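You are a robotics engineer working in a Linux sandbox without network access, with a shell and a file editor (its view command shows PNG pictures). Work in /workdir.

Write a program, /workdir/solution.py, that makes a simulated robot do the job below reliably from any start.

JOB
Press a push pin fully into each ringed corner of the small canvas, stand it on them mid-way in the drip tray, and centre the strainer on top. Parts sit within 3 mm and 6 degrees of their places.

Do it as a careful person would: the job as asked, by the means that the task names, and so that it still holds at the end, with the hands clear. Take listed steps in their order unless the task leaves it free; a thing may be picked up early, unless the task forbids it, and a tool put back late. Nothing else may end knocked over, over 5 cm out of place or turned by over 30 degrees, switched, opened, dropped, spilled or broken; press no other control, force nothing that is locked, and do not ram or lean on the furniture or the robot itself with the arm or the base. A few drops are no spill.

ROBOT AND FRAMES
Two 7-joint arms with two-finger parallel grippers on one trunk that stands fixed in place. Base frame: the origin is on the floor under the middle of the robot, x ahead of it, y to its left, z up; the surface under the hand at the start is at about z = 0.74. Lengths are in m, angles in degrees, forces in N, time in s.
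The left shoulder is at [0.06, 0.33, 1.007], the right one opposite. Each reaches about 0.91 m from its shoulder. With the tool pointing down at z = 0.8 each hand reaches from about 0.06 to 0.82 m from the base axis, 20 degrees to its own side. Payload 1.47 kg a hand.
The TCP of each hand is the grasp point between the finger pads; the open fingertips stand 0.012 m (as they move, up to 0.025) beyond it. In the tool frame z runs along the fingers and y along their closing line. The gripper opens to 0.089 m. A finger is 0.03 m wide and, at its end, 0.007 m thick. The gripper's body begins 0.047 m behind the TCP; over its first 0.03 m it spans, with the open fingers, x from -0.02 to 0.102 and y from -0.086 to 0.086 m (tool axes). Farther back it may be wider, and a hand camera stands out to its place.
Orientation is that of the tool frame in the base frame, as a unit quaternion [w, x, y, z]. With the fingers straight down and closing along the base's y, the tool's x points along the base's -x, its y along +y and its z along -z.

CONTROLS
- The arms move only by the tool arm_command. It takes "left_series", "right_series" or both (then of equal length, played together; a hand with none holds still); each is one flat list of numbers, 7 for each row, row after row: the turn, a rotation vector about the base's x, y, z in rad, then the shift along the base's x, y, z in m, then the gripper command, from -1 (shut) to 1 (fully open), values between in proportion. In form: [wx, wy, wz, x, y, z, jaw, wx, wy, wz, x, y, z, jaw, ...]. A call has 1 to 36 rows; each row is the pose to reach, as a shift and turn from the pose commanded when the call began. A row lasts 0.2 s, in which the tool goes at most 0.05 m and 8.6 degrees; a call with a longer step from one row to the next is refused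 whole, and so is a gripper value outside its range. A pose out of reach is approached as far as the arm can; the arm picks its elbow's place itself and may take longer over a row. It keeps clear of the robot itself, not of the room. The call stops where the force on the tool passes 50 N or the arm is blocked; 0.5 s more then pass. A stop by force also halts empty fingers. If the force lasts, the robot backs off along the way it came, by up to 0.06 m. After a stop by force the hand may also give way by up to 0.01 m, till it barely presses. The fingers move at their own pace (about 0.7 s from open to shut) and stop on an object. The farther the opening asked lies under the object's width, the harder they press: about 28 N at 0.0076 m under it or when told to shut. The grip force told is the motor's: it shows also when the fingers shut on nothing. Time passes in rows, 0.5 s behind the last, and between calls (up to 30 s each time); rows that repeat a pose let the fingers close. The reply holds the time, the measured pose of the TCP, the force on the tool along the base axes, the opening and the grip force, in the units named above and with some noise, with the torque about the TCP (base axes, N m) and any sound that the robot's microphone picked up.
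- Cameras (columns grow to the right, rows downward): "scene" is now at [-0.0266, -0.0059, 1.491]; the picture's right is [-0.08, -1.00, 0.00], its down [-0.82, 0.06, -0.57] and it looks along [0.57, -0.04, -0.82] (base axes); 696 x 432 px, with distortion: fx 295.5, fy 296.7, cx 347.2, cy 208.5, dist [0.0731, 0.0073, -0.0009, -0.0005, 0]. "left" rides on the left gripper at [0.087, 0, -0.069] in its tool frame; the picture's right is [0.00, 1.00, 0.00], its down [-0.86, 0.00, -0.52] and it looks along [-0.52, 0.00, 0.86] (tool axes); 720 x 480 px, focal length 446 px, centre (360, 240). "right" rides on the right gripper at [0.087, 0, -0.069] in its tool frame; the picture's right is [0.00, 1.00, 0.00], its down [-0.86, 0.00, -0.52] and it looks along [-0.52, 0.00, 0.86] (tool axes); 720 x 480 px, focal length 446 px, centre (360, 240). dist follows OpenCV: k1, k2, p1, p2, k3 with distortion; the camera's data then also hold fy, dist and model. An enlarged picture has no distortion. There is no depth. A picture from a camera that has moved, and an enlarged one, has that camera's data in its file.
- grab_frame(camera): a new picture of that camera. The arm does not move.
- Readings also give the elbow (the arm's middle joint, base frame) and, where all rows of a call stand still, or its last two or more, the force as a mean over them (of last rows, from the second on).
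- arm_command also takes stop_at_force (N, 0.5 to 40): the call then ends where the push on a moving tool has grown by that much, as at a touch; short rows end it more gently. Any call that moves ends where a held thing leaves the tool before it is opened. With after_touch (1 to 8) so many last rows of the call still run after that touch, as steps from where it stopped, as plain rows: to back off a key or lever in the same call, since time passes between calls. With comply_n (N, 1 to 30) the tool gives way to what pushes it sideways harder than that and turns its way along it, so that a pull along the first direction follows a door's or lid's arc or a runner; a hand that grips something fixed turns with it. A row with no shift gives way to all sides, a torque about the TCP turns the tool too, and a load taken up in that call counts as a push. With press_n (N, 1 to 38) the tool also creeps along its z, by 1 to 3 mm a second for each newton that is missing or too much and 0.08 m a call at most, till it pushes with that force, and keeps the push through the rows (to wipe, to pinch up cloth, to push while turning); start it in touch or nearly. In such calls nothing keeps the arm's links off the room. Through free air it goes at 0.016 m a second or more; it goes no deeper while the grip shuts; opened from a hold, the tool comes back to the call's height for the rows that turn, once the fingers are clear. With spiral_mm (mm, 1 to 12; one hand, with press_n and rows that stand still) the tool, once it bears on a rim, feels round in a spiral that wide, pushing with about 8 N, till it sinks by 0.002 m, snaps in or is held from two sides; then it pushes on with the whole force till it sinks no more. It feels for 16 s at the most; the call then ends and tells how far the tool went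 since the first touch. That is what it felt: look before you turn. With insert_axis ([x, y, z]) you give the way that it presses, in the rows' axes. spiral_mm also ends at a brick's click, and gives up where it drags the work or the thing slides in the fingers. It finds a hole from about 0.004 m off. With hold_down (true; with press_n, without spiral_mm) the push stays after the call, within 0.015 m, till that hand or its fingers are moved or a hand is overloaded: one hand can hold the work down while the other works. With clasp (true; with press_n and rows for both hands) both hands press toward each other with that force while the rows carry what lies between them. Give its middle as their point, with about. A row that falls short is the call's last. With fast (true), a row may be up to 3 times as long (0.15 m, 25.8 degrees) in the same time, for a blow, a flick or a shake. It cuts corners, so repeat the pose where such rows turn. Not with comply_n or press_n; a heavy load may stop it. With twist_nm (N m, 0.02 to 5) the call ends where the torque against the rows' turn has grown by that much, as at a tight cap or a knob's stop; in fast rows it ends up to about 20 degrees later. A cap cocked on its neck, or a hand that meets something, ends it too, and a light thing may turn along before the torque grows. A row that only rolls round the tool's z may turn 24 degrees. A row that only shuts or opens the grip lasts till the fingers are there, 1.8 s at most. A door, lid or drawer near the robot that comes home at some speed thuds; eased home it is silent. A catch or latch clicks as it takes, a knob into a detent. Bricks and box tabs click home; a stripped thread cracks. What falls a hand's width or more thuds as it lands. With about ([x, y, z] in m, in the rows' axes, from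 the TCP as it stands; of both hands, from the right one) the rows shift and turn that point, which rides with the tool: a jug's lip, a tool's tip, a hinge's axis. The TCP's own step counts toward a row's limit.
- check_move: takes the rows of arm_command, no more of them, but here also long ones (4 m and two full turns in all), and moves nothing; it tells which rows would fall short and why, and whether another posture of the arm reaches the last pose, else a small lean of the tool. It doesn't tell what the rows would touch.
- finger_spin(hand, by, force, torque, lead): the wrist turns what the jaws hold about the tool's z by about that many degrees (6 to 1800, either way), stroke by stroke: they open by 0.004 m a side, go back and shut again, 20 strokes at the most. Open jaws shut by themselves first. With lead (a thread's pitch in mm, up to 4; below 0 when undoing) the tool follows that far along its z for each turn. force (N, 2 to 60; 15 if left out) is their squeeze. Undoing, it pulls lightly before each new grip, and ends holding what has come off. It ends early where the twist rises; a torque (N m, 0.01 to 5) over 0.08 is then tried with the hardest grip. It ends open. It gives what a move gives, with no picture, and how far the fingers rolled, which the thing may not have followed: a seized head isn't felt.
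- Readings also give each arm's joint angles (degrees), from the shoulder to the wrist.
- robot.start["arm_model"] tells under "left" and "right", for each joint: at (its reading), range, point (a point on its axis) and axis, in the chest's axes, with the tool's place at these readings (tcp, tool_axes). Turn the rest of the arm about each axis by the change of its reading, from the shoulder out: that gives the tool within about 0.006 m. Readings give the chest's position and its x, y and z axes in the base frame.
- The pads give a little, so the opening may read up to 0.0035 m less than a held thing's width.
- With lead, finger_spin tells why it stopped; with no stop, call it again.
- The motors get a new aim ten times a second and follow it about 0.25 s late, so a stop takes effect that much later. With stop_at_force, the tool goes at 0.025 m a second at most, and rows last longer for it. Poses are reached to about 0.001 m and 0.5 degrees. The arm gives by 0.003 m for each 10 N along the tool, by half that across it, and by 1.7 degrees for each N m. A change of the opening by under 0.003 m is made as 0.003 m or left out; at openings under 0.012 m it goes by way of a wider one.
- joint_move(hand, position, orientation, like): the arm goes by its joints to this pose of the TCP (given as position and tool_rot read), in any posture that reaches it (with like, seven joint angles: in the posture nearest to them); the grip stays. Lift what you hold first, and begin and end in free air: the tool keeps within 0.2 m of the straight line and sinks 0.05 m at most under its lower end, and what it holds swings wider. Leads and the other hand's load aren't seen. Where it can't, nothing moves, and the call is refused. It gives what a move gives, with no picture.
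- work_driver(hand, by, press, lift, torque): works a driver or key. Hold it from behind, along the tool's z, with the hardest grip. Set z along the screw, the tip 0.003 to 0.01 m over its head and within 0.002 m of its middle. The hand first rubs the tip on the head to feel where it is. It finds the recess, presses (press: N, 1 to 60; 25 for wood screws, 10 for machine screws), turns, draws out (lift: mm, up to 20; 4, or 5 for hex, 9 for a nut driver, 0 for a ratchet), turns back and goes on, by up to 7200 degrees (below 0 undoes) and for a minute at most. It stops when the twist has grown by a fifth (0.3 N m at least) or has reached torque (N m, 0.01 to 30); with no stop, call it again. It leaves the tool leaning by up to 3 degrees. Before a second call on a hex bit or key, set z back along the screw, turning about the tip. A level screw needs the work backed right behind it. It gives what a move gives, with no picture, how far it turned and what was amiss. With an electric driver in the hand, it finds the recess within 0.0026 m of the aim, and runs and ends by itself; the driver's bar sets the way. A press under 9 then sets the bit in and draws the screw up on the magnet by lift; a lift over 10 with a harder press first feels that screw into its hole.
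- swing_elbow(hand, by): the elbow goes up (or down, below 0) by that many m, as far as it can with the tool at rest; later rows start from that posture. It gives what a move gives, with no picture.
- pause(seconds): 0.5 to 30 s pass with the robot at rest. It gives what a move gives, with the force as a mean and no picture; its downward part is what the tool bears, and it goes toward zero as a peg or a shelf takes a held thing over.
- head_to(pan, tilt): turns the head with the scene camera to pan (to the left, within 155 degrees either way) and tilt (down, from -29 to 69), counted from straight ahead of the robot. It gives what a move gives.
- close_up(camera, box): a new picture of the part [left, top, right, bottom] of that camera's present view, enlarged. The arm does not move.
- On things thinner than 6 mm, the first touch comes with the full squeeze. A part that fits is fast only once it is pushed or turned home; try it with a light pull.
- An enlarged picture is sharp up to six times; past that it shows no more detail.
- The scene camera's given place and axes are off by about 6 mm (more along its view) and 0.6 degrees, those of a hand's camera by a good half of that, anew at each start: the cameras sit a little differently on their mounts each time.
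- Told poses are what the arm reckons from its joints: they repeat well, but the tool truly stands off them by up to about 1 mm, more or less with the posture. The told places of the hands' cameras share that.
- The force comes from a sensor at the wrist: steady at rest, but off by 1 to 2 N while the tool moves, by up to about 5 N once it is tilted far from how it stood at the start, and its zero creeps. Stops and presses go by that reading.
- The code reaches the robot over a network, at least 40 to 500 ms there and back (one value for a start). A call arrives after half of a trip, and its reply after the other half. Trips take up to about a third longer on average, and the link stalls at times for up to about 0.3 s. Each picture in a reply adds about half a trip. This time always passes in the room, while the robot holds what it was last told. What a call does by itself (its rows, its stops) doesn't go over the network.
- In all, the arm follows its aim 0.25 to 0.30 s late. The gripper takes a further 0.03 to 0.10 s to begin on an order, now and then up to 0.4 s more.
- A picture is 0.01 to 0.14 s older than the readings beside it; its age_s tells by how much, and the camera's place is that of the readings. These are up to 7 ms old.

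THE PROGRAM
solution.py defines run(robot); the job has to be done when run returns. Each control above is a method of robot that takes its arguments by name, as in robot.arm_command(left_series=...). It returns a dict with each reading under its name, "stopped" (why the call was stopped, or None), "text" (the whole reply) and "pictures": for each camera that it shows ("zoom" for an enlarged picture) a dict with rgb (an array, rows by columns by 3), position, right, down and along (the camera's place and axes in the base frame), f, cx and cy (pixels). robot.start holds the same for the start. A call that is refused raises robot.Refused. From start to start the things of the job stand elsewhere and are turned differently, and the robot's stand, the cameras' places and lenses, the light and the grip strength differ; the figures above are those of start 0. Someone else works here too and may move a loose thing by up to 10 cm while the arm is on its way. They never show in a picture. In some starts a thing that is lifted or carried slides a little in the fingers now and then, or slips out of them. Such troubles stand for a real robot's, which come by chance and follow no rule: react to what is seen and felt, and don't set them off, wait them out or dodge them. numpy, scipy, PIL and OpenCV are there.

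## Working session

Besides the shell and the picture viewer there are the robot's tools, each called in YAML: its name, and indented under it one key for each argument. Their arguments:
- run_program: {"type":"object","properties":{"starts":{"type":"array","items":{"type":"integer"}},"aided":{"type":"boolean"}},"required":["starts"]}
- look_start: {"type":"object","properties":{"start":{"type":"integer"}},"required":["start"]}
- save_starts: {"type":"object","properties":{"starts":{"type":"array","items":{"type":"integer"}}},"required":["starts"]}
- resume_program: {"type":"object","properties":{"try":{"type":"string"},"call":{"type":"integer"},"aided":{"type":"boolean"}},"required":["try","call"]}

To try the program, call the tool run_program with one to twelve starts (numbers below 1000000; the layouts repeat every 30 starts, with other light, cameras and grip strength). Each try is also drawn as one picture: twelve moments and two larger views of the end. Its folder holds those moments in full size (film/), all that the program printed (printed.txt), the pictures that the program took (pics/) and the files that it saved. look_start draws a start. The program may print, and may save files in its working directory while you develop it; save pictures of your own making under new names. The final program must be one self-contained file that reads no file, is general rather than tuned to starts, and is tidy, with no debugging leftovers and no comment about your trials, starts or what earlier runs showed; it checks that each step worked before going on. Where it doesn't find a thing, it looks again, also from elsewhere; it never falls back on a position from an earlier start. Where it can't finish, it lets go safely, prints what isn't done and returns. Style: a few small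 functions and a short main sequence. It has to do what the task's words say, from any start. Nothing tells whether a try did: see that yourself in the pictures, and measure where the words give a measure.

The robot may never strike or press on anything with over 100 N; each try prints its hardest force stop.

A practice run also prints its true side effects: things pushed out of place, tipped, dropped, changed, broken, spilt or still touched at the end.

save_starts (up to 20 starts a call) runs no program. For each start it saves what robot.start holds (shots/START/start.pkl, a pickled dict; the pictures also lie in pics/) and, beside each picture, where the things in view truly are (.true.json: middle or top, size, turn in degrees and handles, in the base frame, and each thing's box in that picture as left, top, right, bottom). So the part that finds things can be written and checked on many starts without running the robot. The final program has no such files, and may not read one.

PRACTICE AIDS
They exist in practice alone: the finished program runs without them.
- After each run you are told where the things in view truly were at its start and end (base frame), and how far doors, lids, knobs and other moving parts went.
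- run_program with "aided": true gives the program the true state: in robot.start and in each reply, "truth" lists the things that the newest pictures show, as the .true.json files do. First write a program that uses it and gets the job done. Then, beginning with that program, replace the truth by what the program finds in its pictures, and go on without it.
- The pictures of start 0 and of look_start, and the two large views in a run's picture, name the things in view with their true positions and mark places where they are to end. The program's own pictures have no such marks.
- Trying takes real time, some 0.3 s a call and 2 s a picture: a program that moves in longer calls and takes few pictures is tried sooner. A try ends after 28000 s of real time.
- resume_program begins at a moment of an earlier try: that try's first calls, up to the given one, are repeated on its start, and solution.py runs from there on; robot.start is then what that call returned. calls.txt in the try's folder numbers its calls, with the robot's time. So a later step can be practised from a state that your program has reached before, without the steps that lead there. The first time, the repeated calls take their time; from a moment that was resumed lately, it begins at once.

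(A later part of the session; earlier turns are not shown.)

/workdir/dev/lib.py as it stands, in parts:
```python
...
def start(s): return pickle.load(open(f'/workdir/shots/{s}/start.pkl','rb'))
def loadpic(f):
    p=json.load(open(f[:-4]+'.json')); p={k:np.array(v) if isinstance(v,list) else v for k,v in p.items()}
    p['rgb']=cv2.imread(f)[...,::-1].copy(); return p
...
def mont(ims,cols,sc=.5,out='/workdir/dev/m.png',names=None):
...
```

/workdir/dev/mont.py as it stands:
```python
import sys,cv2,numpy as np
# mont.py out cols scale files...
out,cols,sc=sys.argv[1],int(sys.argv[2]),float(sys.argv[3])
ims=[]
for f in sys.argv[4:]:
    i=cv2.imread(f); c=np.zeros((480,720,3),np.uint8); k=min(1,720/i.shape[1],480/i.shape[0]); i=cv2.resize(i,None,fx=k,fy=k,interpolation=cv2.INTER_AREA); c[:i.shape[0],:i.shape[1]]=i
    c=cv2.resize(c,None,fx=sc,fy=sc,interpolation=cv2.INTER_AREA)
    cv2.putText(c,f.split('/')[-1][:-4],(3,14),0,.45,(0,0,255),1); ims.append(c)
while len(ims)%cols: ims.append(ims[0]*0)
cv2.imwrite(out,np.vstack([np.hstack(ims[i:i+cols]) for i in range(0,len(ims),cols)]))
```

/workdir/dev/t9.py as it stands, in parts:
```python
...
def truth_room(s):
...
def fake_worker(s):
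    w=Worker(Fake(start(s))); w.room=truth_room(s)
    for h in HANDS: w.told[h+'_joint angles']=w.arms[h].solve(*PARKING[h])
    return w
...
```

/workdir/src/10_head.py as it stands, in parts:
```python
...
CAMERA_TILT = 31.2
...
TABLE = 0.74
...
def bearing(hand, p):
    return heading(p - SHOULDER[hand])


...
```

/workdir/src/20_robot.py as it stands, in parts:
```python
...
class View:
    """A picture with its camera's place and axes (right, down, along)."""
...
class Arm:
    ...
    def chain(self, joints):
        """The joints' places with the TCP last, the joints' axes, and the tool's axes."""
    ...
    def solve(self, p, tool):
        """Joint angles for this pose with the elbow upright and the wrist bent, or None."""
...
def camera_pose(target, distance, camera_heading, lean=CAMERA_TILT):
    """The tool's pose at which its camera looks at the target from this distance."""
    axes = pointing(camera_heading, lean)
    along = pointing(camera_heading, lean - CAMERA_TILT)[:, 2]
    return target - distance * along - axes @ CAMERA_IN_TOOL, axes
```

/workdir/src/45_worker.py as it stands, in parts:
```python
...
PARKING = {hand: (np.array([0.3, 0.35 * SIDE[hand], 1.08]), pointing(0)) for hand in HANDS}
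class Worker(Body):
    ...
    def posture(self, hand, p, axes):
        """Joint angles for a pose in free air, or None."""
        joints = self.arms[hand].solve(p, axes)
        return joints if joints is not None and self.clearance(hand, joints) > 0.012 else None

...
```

run_program:
  starts: [0,1,2,3,4,5,6,7,8,10,11,12]
  aided: true

```text
start 0: the program ran to its end; ended at 578 s after 387 calls; force stops 0; side effects: none; picture: runs/021_start0/film.png
truly, at the start (base frame, m): small white canvas middle [0.416, 0.024, 0.748], turned -154.0 degrees; pouring strainer middle [0.657, -0.296, 0.757], turned 119.0 degrees; large push pin middle [0.692, 0.063, 0.751], turned 120.0 degrees; large push pin middle [0.614, -0.099, 0.751], turned -146.0 degrees; large push pin middle [0.635, 0.179, 0.747], turned 140.0 degrees; large push pin middle [0.513, 0.114, 0.747], turned -121.0 degrees; cork block middle [0.553, 0.15, 0.75], turned -45.0 degrees; drip tray middle [0.677, -0.038, 0.747], turned -45.0 degrees; medium divider middle [0.776, -0.291, 0.775], turned -45.0 degrees
truly, at the end (base frame, m): small white canvas middle [0.675, -0.038, 0.773], turned -135.0 degrees; pouring strainer middle [0.675, -0.037, 0.798], turned 141.0 degrees; large push pin middle [0.588, -0.038, 0.759], turned -4.0 degrees; large push pin middle [0.676, 0.05, 0.759], turned 163.0 degrees; large push pin middle [0.763, -0.038, 0.759], turned -101.0 degrees; large push pin middle [0.675, -0.125, 0.759], turned 73.0 degrees
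Trying again: no pin is where one was seen.

start 1: the program ran to its end; ended at 578 s after 400 calls; force stops 0; side effects: none; picture: runs/021_start1/film.png
truly, at the start (base frame, m): small white canvas middle [0.366, 0.038, 0.748], turned -179.0 degrees; pouring strainer middle [0.698, 0.002, 0.757], turned -7.0 degrees; large push pin middle [0.588, 0.166, 0.751], turned 134.0 degrees; large push pin middle [0.523, 0.005, 0.747], turned 30.0 degrees; large push pin middle [0.556, 0.107, 0.751], turned -173.0 degrees; large push pin middle [0.501, 0.026, 0.747], turned 148.0 degrees; canvas leaflet middle [0.518, 0.456, 0.873], turned -2.0 degrees; cork block middle [0.385, 0.197, 0.75], turned 0.0 degrees; drip tray middle [0.605, 0.152, 0.747], turned 0.0 degrees
truly, at the end (base frame, m): small white canvas middle [0.604, 0.152, 0.773], turned -1.0 degrees; pouring strainer middle [0.605, 0.152, 0.798], turned -3.0 degrees; large push pin middle [0.665, 0.089, 0.759], turned 50.0 degrees; canvas leaflet middle [0.518, 0.456, 0.873], turned -2.0 degrees; cork block middle [0.385, 0.197, 0.75], turned 0.0 degrees
Trying again: no pin is where one was seen.

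start 2: the program ran to its end; ended at 26 s after 14 calls; force stops 0; side effects: none; picture: runs/021_start2/film.png
truly, at the start (base frame, m): small white canvas middle [0.476, -0.091, 0.748], turned -15.0 degrees; pouring strainer middle [0.778, -0.115, 0.757], turned -131.0 degrees; large push pin middle [0.632, 0.011, 0.751], turned 116.0 degrees; large push pin middle [0.589, 0.067, 0.747], turned 163.0 degrees; large push pin middle [0.579, 0.115, 0.747], turned -31.0 degrees; large push pin middle [0.685, -0.041, 0.751], turned 98.0 degrees; canvas leaflet middle [0.636, 0.345, 0.873], turned -11.0 degrees; cork block middle [0.485, 0.097, 0.75], turned 0.0 degrees; drip tray middle [0.705, 0.052, 0.747], turned 0.0 degrees
truly, at the end (base frame, m): small white canvas middle [0.476, -0.091, 0.748], turned -15.0 degrees; pouring strainer middle [0.778, -0.115, 0.757], turned -131.0 degrees; large push pin middle [0.632, 0.011, 0.751], turned 116.0 degrees; large push pin middle [0.589, 0.067, 0.747], turned 163.0 degrees; large push pin middle [0.579, 0.115, 0.747], turned -31.0 degrees; large push pin middle [0.685, -0.041, 0.751], turned 98.0 degrees; cork block middle [0.485, 0.097, 0.75], turned 0.0 degrees; canvas leaflet middle [0.636, 0.345, 0.873], turned -11.0 degrees
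Not done: the left hand did not get to its place (stopped in row 2 (left hand): the arm was blocked (forearm on something outside); the commanded pose is now the measured one).

start 3: the program ran to its end; ended at 776 s after 434 calls; force stops 0; side effects: none; picture: runs/021_start3/film.png
truly, at the start (base frame, m): small white canvas middle [0.378, -0.007, 0.748], turned 90.0 degrees; pouring strainer middle [0.642, -0.062, 0.757], turned -102.0 degrees; large push pin middle [0.376, 0.213, 0.747], turned 56.0 degrees; large push pin middle [0.463, 0.205, 0.747], turned -29.0 degrees; large push pin middle [0.556, 0.056, 0.751], turned -89.0 degrees; large push pin middle [0.568, -0.088, 0.747], turned 123.0 degrees; canvas leaflet middle [0.556, 0.369, 0.873], turned -5.0 degrees; cork block middle [0.385, 0.147, 0.75], turned 0.0 degrees; drip tray middle [0.605, 0.102, 0.747], turned 0.0 degrees
truly, at the end (base frame, m): small white canvas middle [0.606, 0.102, 0.773], turned 0.0 degrees; pouring strainer middle [0.607, 0.103, 0.799], turned -97.0 degrees; canvas leaflet middle [0.556, 0.369, 0.873], turned -5.0 degrees; cork block middle [0.385, 0.147, 0.75], turned 0.0 degrees
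Trying again: no pin is where one was seen.

start 4: the program ran to its end; ended at 595 s after 389 calls; force stops 0; side effects: none; picture: runs/021_start4/film.png
truly, at the start (base frame, m): small white canvas middle [0.409, 0.011, 0.748], turned 142.0 degrees; pouring strainer middle [0.536, -0.13, 0.757], turned 174.0 degrees; large push pin middle [0.649, 0.023, 0.751], turned 61.0 degrees; large push pin middle [0.65, -0.132, 0.751], turned 4.0 degrees; large push pin middle [0.481, 0.075, 0.747], turned 14.0 degrees; large push pin middle [0.584, 0.241, 0.747], turned 63.0 degrees; cork block middle [0.553, 0.15, 0.75], turned -45.0 degrees; canvas leaflet middle [0.808, 0.231, 0.873], turned -49.0 degrees; drip tray middle [0.677, -0.038, 0.747], turned -45.0 degrees; medium divider middle [0.776, -0.291, 0.775], turned -45.0 degrees
truly, at the end (base frame, m): small white canvas middle [0.677, -0.038, 0.773], turned -135.0 degrees; pouring strainer middle [0.678, -0.037, 0.798], turned 179.0 degrees; large push pin middle [0.59, -0.037, 0.759], turned 114.0 degrees; large push pin middle [0.765, -0.038, 0.759], turned -84.0 degrees; large push pin middle [0.678, 0.05, 0.758], turned -151.0 degrees; large push pin middle [0.677, -0.125, 0.759], turned -169.0 degrees
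Trying again: no pin is where one was seen.

start 5: the program ran to its end; ended at 518 s after 377 calls; force stops 0; side effects: none; picture: runs/021_start5/film.png
truly, at the start (base frame, m): small white canvas middle [0.415, 0.0, 0.748], turned -105.0 degrees; pouring strainer middle [0.707, -0.073, 0.757], turned 9.0 degrees; large push pin middle [0.628, 0.128, 0.751], turned -176.0 degrees; large push pin middle [0.584, 0.127, 0.751], turned -166.0 degrees; large push pin middle [0.516, -0.109, 0.747], turned 178.0 degrees; large push pin middle [0.568, -0.135, 0.747], turned -47.0 degrees; cork block middle [0.435, 0.147, 0.75], turned 0.0 degrees; canvas leaflet middle [0.575, 0.361, 0.873], turned -5.0 degrees; drip tray middle [0.655, 0.102, 0.747], turned 0.0 degrees
truly, at the end (base frame, m): small white canvas middle [0.654, 0.103, 0.773], turned -179.0 degrees; pouring strainer middle [0.654, 0.102, 0.798], turned 20.0 degrees; canvas leaflet middle [0.575, 0.361, 0.873], turned -5.0 degrees; cork block middle [0.435, 0.147, 0.75], turned 0.0 degrees

start 6: the program ran to its end; ended at 456 s after 333 calls; force stops 0; side effects: none; picture: runs/021_start6/film.png
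truly, at the start (base frame, m): small white canvas middle [0.433, -0.04, 0.748], turned -123.0 degrees; pouring strainer middle [0.573, -0.274, 0.757], turned -107.0 degrees; large push pin middle [0.652, 0.083, 0.747], turned -152.0 degrees; large push pin middle [0.465, 0.113, 0.747], turned 97.0 degrees; large push pin middle [0.633, -0.061, 0.751], turned -76.0 degrees; large push pin middle [0.588, -0.132, 0.751], turned -49.0 degrees; cork block middle [0.553, 0.079, 0.75], turned -45.0 degrees; canvas leaflet middle [0.828, 0.143, 0.873], turned -58.0 degrees; drip tray middle [0.677, -0.108, 0.747], turned -45.0 degrees
truly, at the end (base frame, m): small white canvas middle [0.677, -0.109, 0.773], turned -135.0 degrees; pouring strainer middle [0.604, -0.33, 0.757], turned -96.0 degrees; large push pin middle [0.765, -0.109, 0.759], turned -72.0 degrees; large push pin middle [0.589, -0.108, 0.759], turned 145.0 degrees; large push pin middle [0.677, -0.196, 0.759], turned -173.0 degrees; large push pin middle [0.677, -0.021, 0.759], turned -141.0 degrees; drip tray middle [0.677, -0.109, 0.747], turned -45.0 degrees; medium divider middle [0.822, -0.317, 0.775], turned -45.0 degrees; slotted block middle [0.822, -0.317, 0.751], turned -45.0 degrees; short divider middle [0.844, -0.294, 0.775], turned -45.0 degrees; long divider middle [0.867, -0.272, 0.775], turned -45.0 degrees; cork block middle [0.553, 0.079, 0.75], turned -45.0 degrees; split cup body middle [0.952, -0.405, 0.777], turned -45.0 degrees
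Not done: the right hand doesn't hold the strainer.

start 7: the program ran to its end; ended at 825 s after 545 calls; force stops 0; side effects: none; picture: runs/021_start7/film.png
truly, at the start (base frame, m): small white canvas middle [0.477, -0.026, 0.748], turned 2.0 degrees; pouring strainer middle [0.644, -0.068, 0.757], turned -174.0 degrees; large push pin middle [0.561, 0.032, 0.747], turned -43.0 degrees; large push pin middle [0.661, 0.138, 0.751], turned 108.0 degrees; large push pin middle [0.667, -0.14, 0.747], turned 100.0 degrees; large push pin middle [0.673, 0.07, 0.751], turned 109.0 degrees; cork block middle [0.485, 0.147, 0.75], turned 0.0 degrees; canvas leaflet middle [0.602, 0.408, 0.873], turned 5.0 degrees; drip tray middle [0.705, 0.102, 0.747], turned 0.0 degrees
truly, at the end (base frame, m): small white canvas middle [0.703, 0.103, 0.773], turned 179.0 degrees; pouring strainer middle [0.702, 0.103, 0.798], turned -159.0 degrees; large push pin middle [0.64, 0.042, 0.759], turned 56.0 degrees; canvas leaflet middle [0.602, 0.408, 0.873], turned 5.0 degrees; cork block middle [0.485, 0.147, 0.75], turned 0.0 degrees
Trying again: the right hand finds no free way.
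Trying again: a pin did not go fully in.

start 8: the program ran to its end; ended at 24 s after 14 calls; force stops 0; side effects: none; picture: runs/021_start8/film.png
truly, at the start (base frame, m): small white canvas middle [0.363, -0.077, 0.748], turned -94.0 degrees; pouring strainer middle [0.695, -0.128, 0.757], turned 60.0 degrees; large push pin middle [0.449, -0.013, 0.754], turned 98.0 degrees; large push pin middle [0.476, 0.143, 0.747], turned -161.0 degrees; large push pin middle [0.571, -0.174, 0.747], turned -17.0 degrees; large push pin middle [0.586, 0.033, 0.751], turned -44.0 degrees; canvas leaflet middle [0.547, 0.35, 0.873], turned -7.0 degrees; drip tray middle [0.605, 0.052, 0.747], turned 0.0 degrees; cork block middle [0.385, 0.097, 0.75], turned 0.0 degrees; long divider middle [0.855, 0.071, 0.775], turned 0.0 degrees; short divider middle [0.855, 0.039, 0.775], turned 0.0 degrees; medium divider middle [0.855, 0.007, 0.775], turned 0.0 degrees; slotted block middle [0.855, 0.007, 0.751], turned 0.0 degrees; short divider middle [0.855, -0.025, 0.775], turned 0.0 degrees; medium divider middle [0.855, -0.057, 0.775], turned 0.0 degrees
truly, at the end (base frame, m): small white canvas middle [0.363, -0.077, 0.748], turned -94.0 degrees; pouring strainer middle [0.695, -0.128, 0.757], turned 60.0 degrees; large push pin middle [0.449, -0.013, 0.754], turned 98.0 degrees; large push pin middle [0.476, 0.143, 0.747], turned -161.0 degrees; large push pin middle [0.571, -0.174, 0.747], turned -17.0 degrees; large push pin middle [0.586, 0.033, 0.751], turned -44.0 degrees; canvas leaflet middle [0.547, 0.35, 0.873], turned -7.0 degrees; cork block middle [0.385, 0.097, 0.75], turned 0.0 degrees; drip tray middle [0.605, 0.052, 0.747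], turned 0.0 degrees
Not done: the left hand did not get to its place (stopped in row 2 (left hand): the arm was blocked; the commanded pose is now the measured one).

start 10: the program ran to its end; ended at 26 s after 15 calls; force stops 0; side effects: none; picture: runs/021_start10/film.png
truly, at the start (base frame, m): small white canvas middle [0.386, -0.087, 0.748], turned 108.0 degrees; pouring strainer middle [0.685, -0.153, 0.757], turned -138.0 degrees; large push pin middle [0.553, 0.078, 0.751], turned 83.0 degrees; large push pin middle [0.467, 0.037, 0.747], turned -70.0 degrees; large push pin middle [0.649, -0.068, 0.747], turned -117.0 degrees; large push pin middle [0.562, -0.073, 0.747], turned 122.0 degrees; canvas leaflet middle [0.547, 0.32, 0.873], turned 1.0 degrees; cork block middle [0.385, 0.097, 0.75], turned 0.0 degrees; drip tray middle [0.605, 0.052, 0.747], turned 0.0 degrees
truly, at the end (base frame, m): small white canvas middle [0.386, -0.087, 0.748], turned 108.0 degrees; pouring strainer middle [0.685, -0.153, 0.757], turned -138.0 degrees; large push pin middle [0.553, 0.078, 0.751], turned 83.0 degrees; large push pin middle [0.467, 0.037, 0.747], turned -70.0 degrees; large push pin middle [0.649, -0.068, 0.747], turned -117.0 degrees; large push pin middle [0.562, -0.073, 0.747], turned 122.0 degrees; canvas leaflet middle [0.547, 0.32, 0.873], turned 1.0 degrees; cork block middle [0.385, 0.097, 0.75], turned 0.0 degrees; drip tray middle [0.605, 0.052, 0.747], turned 0.0 degrees
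Not done: the left hand did not get to its place (stopped in row 1 (left hand): the arm was blocked (forearm on something outside); the commanded pose is now the measured one).

start 11: the program ran to its end; ended at 622 s after 431 calls; force stops 0; side effects: none; picture: runs/021_start11/film.png
truly, at the start (base frame, m): small white canvas middle [0.312, 0.023, 0.748], turned 96.0 degrees; pouring strainer middle [0.656, -0.066, 0.757], turned 155.0 degrees; large push pin middle [0.427, 0.042, 0.747], turned 179.0 degrees; large push pin middle [0.463, -0.042, 0.747], turned 176.0 degrees; large push pin middle [0.421, -0.134, 0.747], turned -115.0 degrees; large push pin middle [0.304, 0.247, 0.747], turned -102.0 degrees; canvas leaflet middle [0.491, 0.376, 0.873], turned 2.0 degrees; cork block middle [0.335, 0.147, 0.75], turned 0.0 degrees; drip tray middle [0.555, 0.102, 0.747], turned 0.0 degrees
truly, at the end (base frame, m): small white canvas middle [0.553, 0.101, 0.773], turned 0.0 degrees; pouring strainer middle [0.555, 0.102, 0.798], turned 166.0 degrees; canvas leaflet middle [0.491, 0.376, 0.873], turned 2.0 degrees; cork block middle [0.335, 0.147, 0.75], turned 0.0 degrees
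Trying again: no pin is where one was seen.
Trying again: no pin is where one was seen.

start 12: the program crashed; ended at 93 s after 45 calls; force stops 0; side effects: none; picture: runs/021_start12/film.png
truly, at the start (base frame, m): small white canvas middle [0.411, -0.023, 0.748], turned -1.0 degrees; pouring strainer middle [0.653, -0.138, 0.757], turned 50.0 degrees; large push pin middle [0.328, 0.179, 0.747], turned -136.0 degrees; large push pin middle [0.587, 0.127, 0.751], turned -87.0 degrees; large push pin middle [0.649, 0.096, 0.751], turned 145.0 degrees; large push pin middle [0.516, 0.063, 0.747], turned -105.0 degrees; canvas leaflet middle [0.552, 0.307, 0.873], turned 1.0 degrees; cork block middle [0.435, 0.097, 0.75], turned 0.0 degrees; drip tray middle [0.655, 0.052, 0.747], turned 0.0 degrees
truly, at the end (base frame, m): small white canvas middle [0.411, -0.023, 0.748], turned -1.0 degrees; pouring strainer middle [0.653, -0.138, 0.757], turned 50.0 degrees; large push pin middle [0.328, 0.179, 0.747], turned -136.0 degrees; large push pin middle [0.587, 0.127, 0.751], turned -87.0 degrees; large push pin middle [0.649, 0.096, 0.751], turned 145.0 degrees; large push pin middle [0.516, 0.063, 0.747], turned -105.0 degrees; canvas leaflet middle [0.552, 0.307, 0.873], turned 1.0 degrees; cork block middle [0.435, 0.097, 0.75], turned 0.0 degrees
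Trying again: the left hand did not get to its place (stopped in row 2 (left hand): the arm was blocked; the commanded pose is now the measured one).
Traceback (most recent call last):
  File "solution.py", line 1410, in press_in_pins
    room.loose = loose_places(room, survey(worker))
                                    ~~~~~~^^^^^^^^
  File "solution.py", line 1019, in survey
    views += [worker.view_from_above(hand, np.array([x, y, TABLE]), 0.48, first=first) for x, y in targets[hand]]
              ~~~~~~~~~~~~~~~~~~~~~~^^^^^^^^^^^^^^^^^^^^^^^^^^^^^^^^^^^^^^^^^^^^^^^^^^
  File "solution.py", line 950, in view_from_above
    return self.view(hand, target, distance, stances, zoom)
           ~~~~~~~~~^^^^^^^^^^^^^^^^^^^^^^^^^^^^^^^^^^^^^^^
  File "solution.py", line 942, in view
    self.travel(hand, *pose)
    ~~~~~~~~~~~^^^^^^^^^^^^^
  File "solution.py", line 926, in travel
    return self.is_at(hand, p, axes) or self.go(hand, p, axes)
                                        ~~~~~~~^^^^^^^^^^^^^^^
  File "solution.py", line 271, in go
    raise Trouble(f"the {hand} hand did not get to its place ({stopped or 'out of reach'})")
<run_path>.Trouble: the left hand did not get to its place (stopped in row 2 (left hand): the arm was blocked; the commanded pose is now the measured one)

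During handling of the above exception, another exception occurred:

Traceback (most recent call last):
  File "solution.py", line 1775, in run
    press_in_pins(worker)
    ~~~~~~~~~~~~~^^^^^^^^
  File "solution.py", line 1419, in press_in_pins
    mishaps.append(place)
                   ^^^^^
UnboundLocalError: cannot access local variable 'place' where it is not associated with a value
```

```bash
cd /workdir; for s in 2 8 10 12; do echo == $s; cat runs/021_start$s/log.txt | cut -c1-200; done; tail -12 runs/021_start6/log.txt | cut -c1-220; python3 dev/mont.py dev/m.png 2 0.95 runs/021_start2/film/11* runs/021_start8/film/11* runs/021_start10/film/11* runs/021_start12/film/11*
```

```text
== 2
[13 23s r23] STOP stopped (left hand): the arm was blocked; the commanded pose is now the measured one
[14 26s r25] STOP stopped in row 2 (left hand): the arm was blocked (forearm on something outside); the commanded pose is now the measured one
[14 26s r25] TROUBLE the left hand did not get to its place (stopped in row 2 (left hand): the arm was blocked (forearm on something outside); the commanded pose is now the measured one)
== 8
[13 22s r20] STOP stopped (left hand): the arm was blocked; the commanded pose is now the measured one
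[14 24s r22] STOP stopped in row 2 (left hand): the arm was blocked; the commanded pose is now the measured one
[14 24s r22] TROUBLE the left hand did not get to its place (stopped in row 2 (left hand): the arm was blocked; the commanded pose is now the measured one)
== 10
[3 4s r4] STOP stopped (left hand): the arm was blocked; the commanded pose is now the measured one
[4 6s r6] STOP stopped (left hand): the arm was blocked (forearm on something outside); the commanded pose is now the measured one
[14 25s r26] STOP stopped (left hand): the arm was blocked (forearm on something outside); the commanded pose is now the measured one
[15 26s r27] STOP stopped in row 1 (left hand): the arm was blocked (forearm on something outside); the commanded pose is now the measured one
[15 26s r27] TROUBLE the left hand did not get to its place (stopped in row 1 (left hand): the arm was blocked (forearm on something outside); the commanded pose is now the measured one)
== 12
[13 24s r23] STOP stopped (left hand): the arm was blocked; the commanded pose is now the measured one
[17 36s r46] STOP stopped (left hand): the arm was blocked (forearm on something outside); the commanded pose is now the measured one
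[36 76s r92] checkpoint ready
[44 90s r107] STOP stopped (left hand): the arm was blocked; the commanded pose is now the measured one
[45 93s r109] STOP stopped in row 2 (left hand): the arm was blocked; the commanded pose is now the measured one
[45 93s r109] TROUBLE the left hand did not get to its place (stopped in row 2 (left hand): the arm was blocked; the commanded pose is now the measured one)
[301 405s r563] peek ('right', 'left') {'left': (45.1, [-0.4, -0.2, 1.3]), 'right': (16.6, [1.0, 0.9, -0.3])} [([0.433, -0.045, 0.874], 45, -70.0)]
[302 408s r568] lower right 225.09095890178557 39 -1.0
[305 413s r580] peek ('right',) {'left': (45.1, [-0.3, -0.3, 0.7]), 'right': (16.6, [-0.4, 1.3, -2.3])} [([0.699, -0.089, 0.859], 141, -135.0)]
[307 417s r586] touch [-0.1003 -0.0833 -0.2467] [-0.4  1.2 -1.7] [([0.699, -0.088, 0.809], 141, -135.0)]
[310 424s r595] peek ('right',) {'left': (45.1, [-0.4, -0.2, 0.4]), 'right': (39.6, [-0.4, 1.3, -1.3])} [([0.68, -0.106, 0.773], 180, -135.0)]
[311 427s r597] checkpoint stood
[314 431s r603] standing Spot([ 678.8 -106.6],44.9) Spot([ 676.2 -109. ],45.1) [([0.68, -0.106, 0.773], 180, -135.0)] [([0.677, -0.109, 0.747], 0, -45.0)]
[314 431s r603] nudge 2 [-3.5326  0.2168] 0.0 [0. 0. 0. 0.]
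[324 446s r620] standing Spot([ 676.2 -109.2],44.8) Spot([ 676.  -109.1],45.2) [([0.677, -0.109, 0.773], 180, -135.0)] [([0.677, -0.109, 0.747], 0, -45.0)]
[324 446s r620] checkpoint centred
[327 450s r624] strainer Spot([ 572.6 -274.6],-0.0) Spot([ 571.5 -274.9],-0.0) 0.85 [([0.573, -0.274, 0.757], 0, -107.0)]
[333 456s r631] TROUBLE the right hand doesn't hold the strainer
```

View /workdir/dev/m.png

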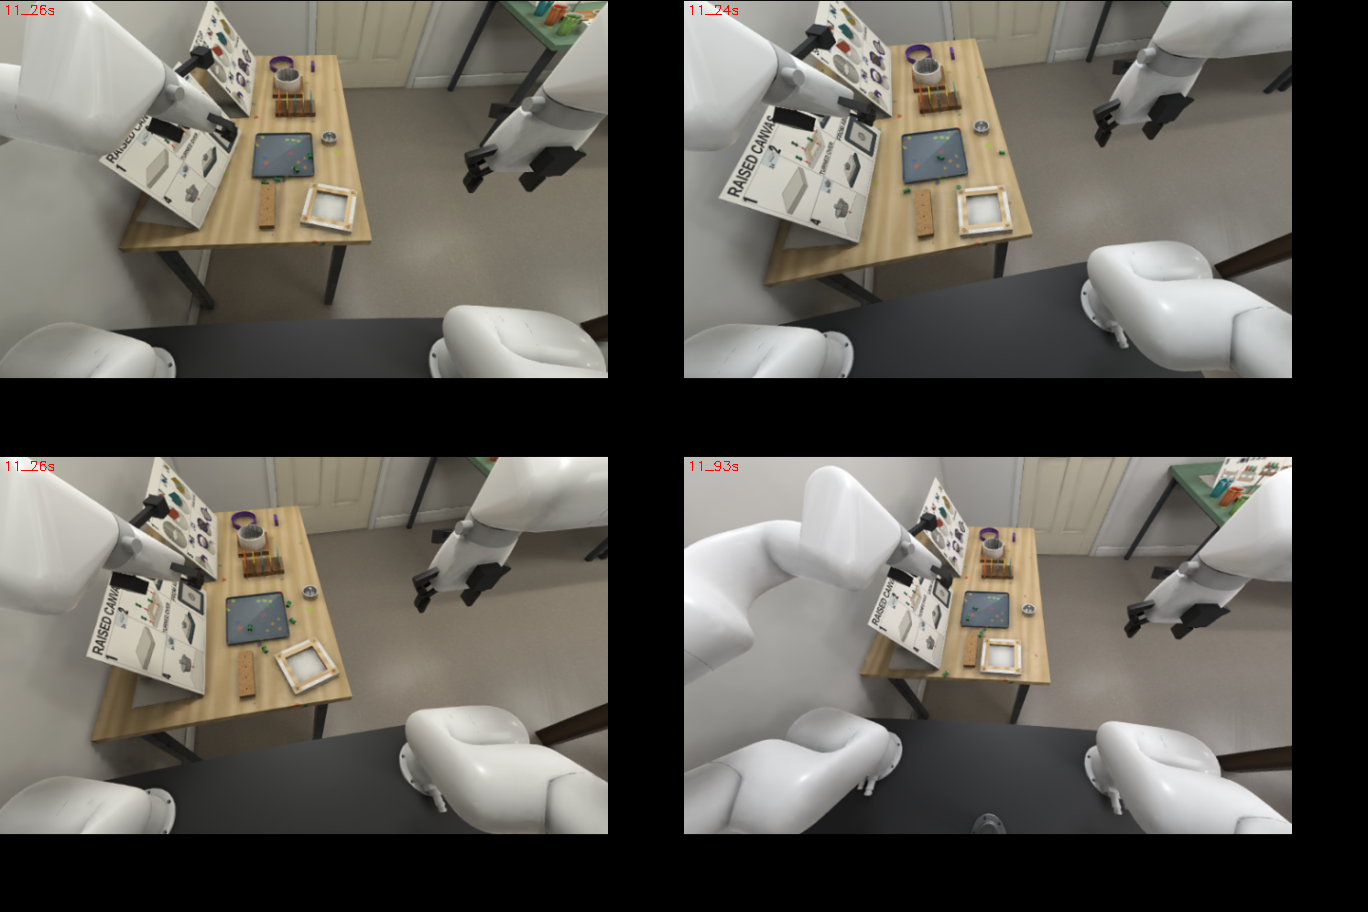

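```bash
cd /workdir && cat > dev/t11.py <<'E'
src=open('/workdir/dev/t9.py').read().split("if __name__")[0]; exec(src)
for s in range(30):
    st=start(s); r=truth_room(s)
    print(s,r.tray.place[:2].round(3),r.tray.yaw,np.round(st['left_elbow'],3),np.round(st['left_joint angles']),np.round(st['left_position'],2))
w=fake_worker(2)
for t in ((0.68,0.08),(0.45,0.16)):
    t=np.array([*t,TABLE])
    for off,lean in [(off, lean) for lean in (CAMERA_TILT, 45, 60) for off in (0, 30, -30, 60, -60, 90, -90)]:
        j=w.posture('left',*camera_pose(t,.48,bearing('left',t)+off,lean))
        if j is not None: print(t,off,lean,j.round(),w.arms['left'].chain(j)[0].round(3)); break
j=w.arms['left'].solve(*PARKING['left']); print(j.round(),w.arms['left'].chain(j)[0].round(3))
ims=[]
for s in (2,8,10,12,9,0):
    p=loadpic(f'/workdir/shots/{s}/pics/000_scene.png'); im=p['rgb'].copy(); v=View(p)
    for y,c in ((.45,(255,0,0)),(.5,(0,255,0)),(.55,(0,0,255)),(.6,(255,255,0))):
        for z in (0,.74):
            for x in np.arange(.2,1.6,.03):
                loc=(np.array([x,y,z])-v.place)@v.axes
                q=cv2.projectPoints(loc[None],np.zeros(3),np.zeros(3),np.array([[p['f'],0,p['cx']],[0,p['fy'],p['cy']],[0,0,1]]),p['dist'])[0].ravel()
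                cv2.circle(im,(int(q[0]),int(q[1])),1,c,-1)
    ims.append(im[:,:420])
mont(ims,3,1.1)
E
python3 dev/t11.py
```

```text
0 [ 0.677 -0.038] -45.0 [0.068 0.475 1.267] [  76.  -34.  -55.  130.  -29.   73. -146.] [0.44 0.26 0.99]
1 [0.605 0.152] 0.0 [0.063 0.411 1.293] [  63.  -20.  -50.  129.  -17.   66. -158.] [0.46 0.27 0.97]
2 [0.705 0.052] 0.0 [0.073 0.342 1.304] [  32.   -9.  -19.  125.   -3.   64. -165.] [0.48 0.24 0.97]
3 [0.605 0.102] 0.0 [0.053 0.409 1.294] [  57.  -21.  -45.  129.  -16.   66. -159.] [0.45 0.28 0.98]
4 [ 0.677 -0.038] -45.0 [0.113 0.494 1.25 ] [  92.  -39.  -65.  120.  -35.   80. -140.] [0.47 0.26 1.01]
5 [0.655 0.102] 0.0 [0.057 0.368 1.302] [  52.  -15.  -24.  116.   -6.   78. -150.] [0.43 0.16 1.06]
6 [ 0.677 -0.108] -45.0 [0.069 0.346 1.304] [  47.  -11.  -20.  122.   -4.   68. -151.] [0.44 0.14 1.  ]
7 [0.705 0.102] 0.0 [0.069 0.346 1.304] [  47.  -11.  -19.  119.   -4.   72. -150.] [0.44 0.14 1.02]
8 [0.605 0.052] 0.0 [0.161 0.31  1.286] [   4.   10.   16.  103.   -3.   67. -160.] [0.56 0.17 0.98]
9 [0.705 0.102] 0.0 [0.019 0.403 1.293] [  47.  -25.  -23.  120.  -10.   83. -153.] [0.41 0.22 1.08]
10 [0.605 0.052] 0.0 [0.037 0.366 1.302] [  38.  -18.  -15.  128.   -5.   70. -154.] [0.42 0.19 1.01]
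11 [0.555 0.102] 0.0 [0.052 0.353 1.304] [  40.  -14.  -14.  120.   -3.   74. -153.] [0.43 0.16 1.04]
12 [0.655 0.052] 0.0 [0.016 0.356 1.3  ] [  25.  -20.   -5.  124.   -2.   76. -159.] [0.42 0.21 1.04]
13 [0.605 0.052] 0.0 [0.039 0.364 1.302] [  39.  -17.  -15.  120.   -4.   77. -154.] [0.43 0.18 1.05]
14 [ 0.677 -0.108] -45.0 [0.091 0.32  1.303] [  25.   -4.   -4.  119.   -0.   65. -159.] [0.48 0.17 0.98]
15 [ 0.677 -0.038] -45.0 [0.061 0.36  1.303] [  50.  -14.  -22.  118.   -5.   74. -150.] [0.44 0.16 1.04]
16 [0.655 0.102] 0.0 [-0.008  0.419  1.283] [  43.  -31.  -22.  124.  -11.   85. -156.] [0.38 0.26 1.08]
17 [0.655 0.102] 0.0 [0.026 0.353 1.302] [  19.  -18.  -11.  127.   -4.   71. -170.] [0.44 0.28 1.01]
18 [0.605 0.052] 0.0 [0.004 0.363 1.298] [  26.  -23.   -7.  121.   -2.   81. -160.] [0.41 0.22 1.08]
19 [0.705 0.102] 0.0 [0.008 0.374 1.297] [  32.  -23.  -11.  123.   -4.   80. -158.] [0.41 0.22 1.07]
20 [ 0.677 -0.108] -45.0 [0.065 0.353 1.304] [  49.  -12.  -21.  119.   -4.   72. -150.] [0.44 0.15 1.03]
21 [ 0.677 -0.038] -45.0 [0.068 0.348 1.304] [  47.  -11.  -20.  123.   -4.   68. -151.] [0.44 0.15 1.  ]
22 [0.605 0.102] 0.0 [0.053 0.398 1.297] [  54.  -19.  -40.  123.  -13.   72. -160.] [0.46 0.27 1.02]
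23 [0.705 0.052] 0.0 [-0.009  0.364  1.295] [  22.  -25.   -6.  123.   -2.   82. -162.] [0.4  0.24 1.07]
24 [ 0.677 -0.108] -45.0 [0.081 0.321 1.304] [  34.   -6.   -5.  119.   -1.   67. -151.] [0.45 0.11 0.99]
25 [0.605 0.102] 0.0 [0.074 0.355 1.303] [  45.  -10.  -31.  123.   -6.   66. -163.] [0.48 0.24 0.99]
26 [0.605 0.102] 0.0 [0.008 0.419 1.286] [  47.  -29.  -25.  128.  -12.   78. -153.] [0.4  0.24 1.04]
27 [ 0.677 -0.108] -45.0 [0.074 0.408 1.294] [  73.  -22.  -42.  117.  -14.   79. -144.] [0.43 0.17 1.06]
28 [0.705 0.102] 0.0 [0.015 0.365 1.299] [  30.  -21.   -9.  127.   -3.   73. -158.] [0.41 0.21 1.03]
29 [ 0.748 -0.108] -45.0 [0.06  0.363 1.303] [  50.  -14.  -23.  121.   -6.   73. -150.] [0.43 0.16 1.03]
[0.68 0.08 0.74] 0 31.2 [22.  7. -0. 97. -0. 45.  0.] [[0.06  0.33  1.007]
 [0.06  0.33  1.007]
 [0.091 0.317 1.298]
 [0.14  0.298 1.292]
 [0.465 0.167 1.288]
 [0.465 0.167 1.288]
 [0.572 0.124 1.244]
 [0.644 0.094 1.116]]
[0.45 0.16 0.74] 0 31.2 [ 24. -42.   0. 140.  -0.  50.   0.] [[ 0.06   0.33   1.007]
 [ 0.06   0.33   1.007]
 [-0.119  0.408  1.225]
 [-0.083  0.392  1.26 ]
 [ 0.238  0.253  1.288]
 [ 0.238  0.253  1.288]
 [ 0.343  0.206  1.244]
 [ 0.415  0.175  1.116]]
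[ -5. -47.   0. 136.  -0.  90.  -5.] [[ 0.06   0.33   1.007]
 [ 0.06   0.33   1.007]
 [-0.152  0.312  1.208]
 [-0.116  0.315  1.246]
 [ 0.224  0.344  1.327]
 [ 0.224  0.344  1.327]
 [ 0.3    0.35   1.23 ]
 [ 0.3    0.35   1.08 ]]
```

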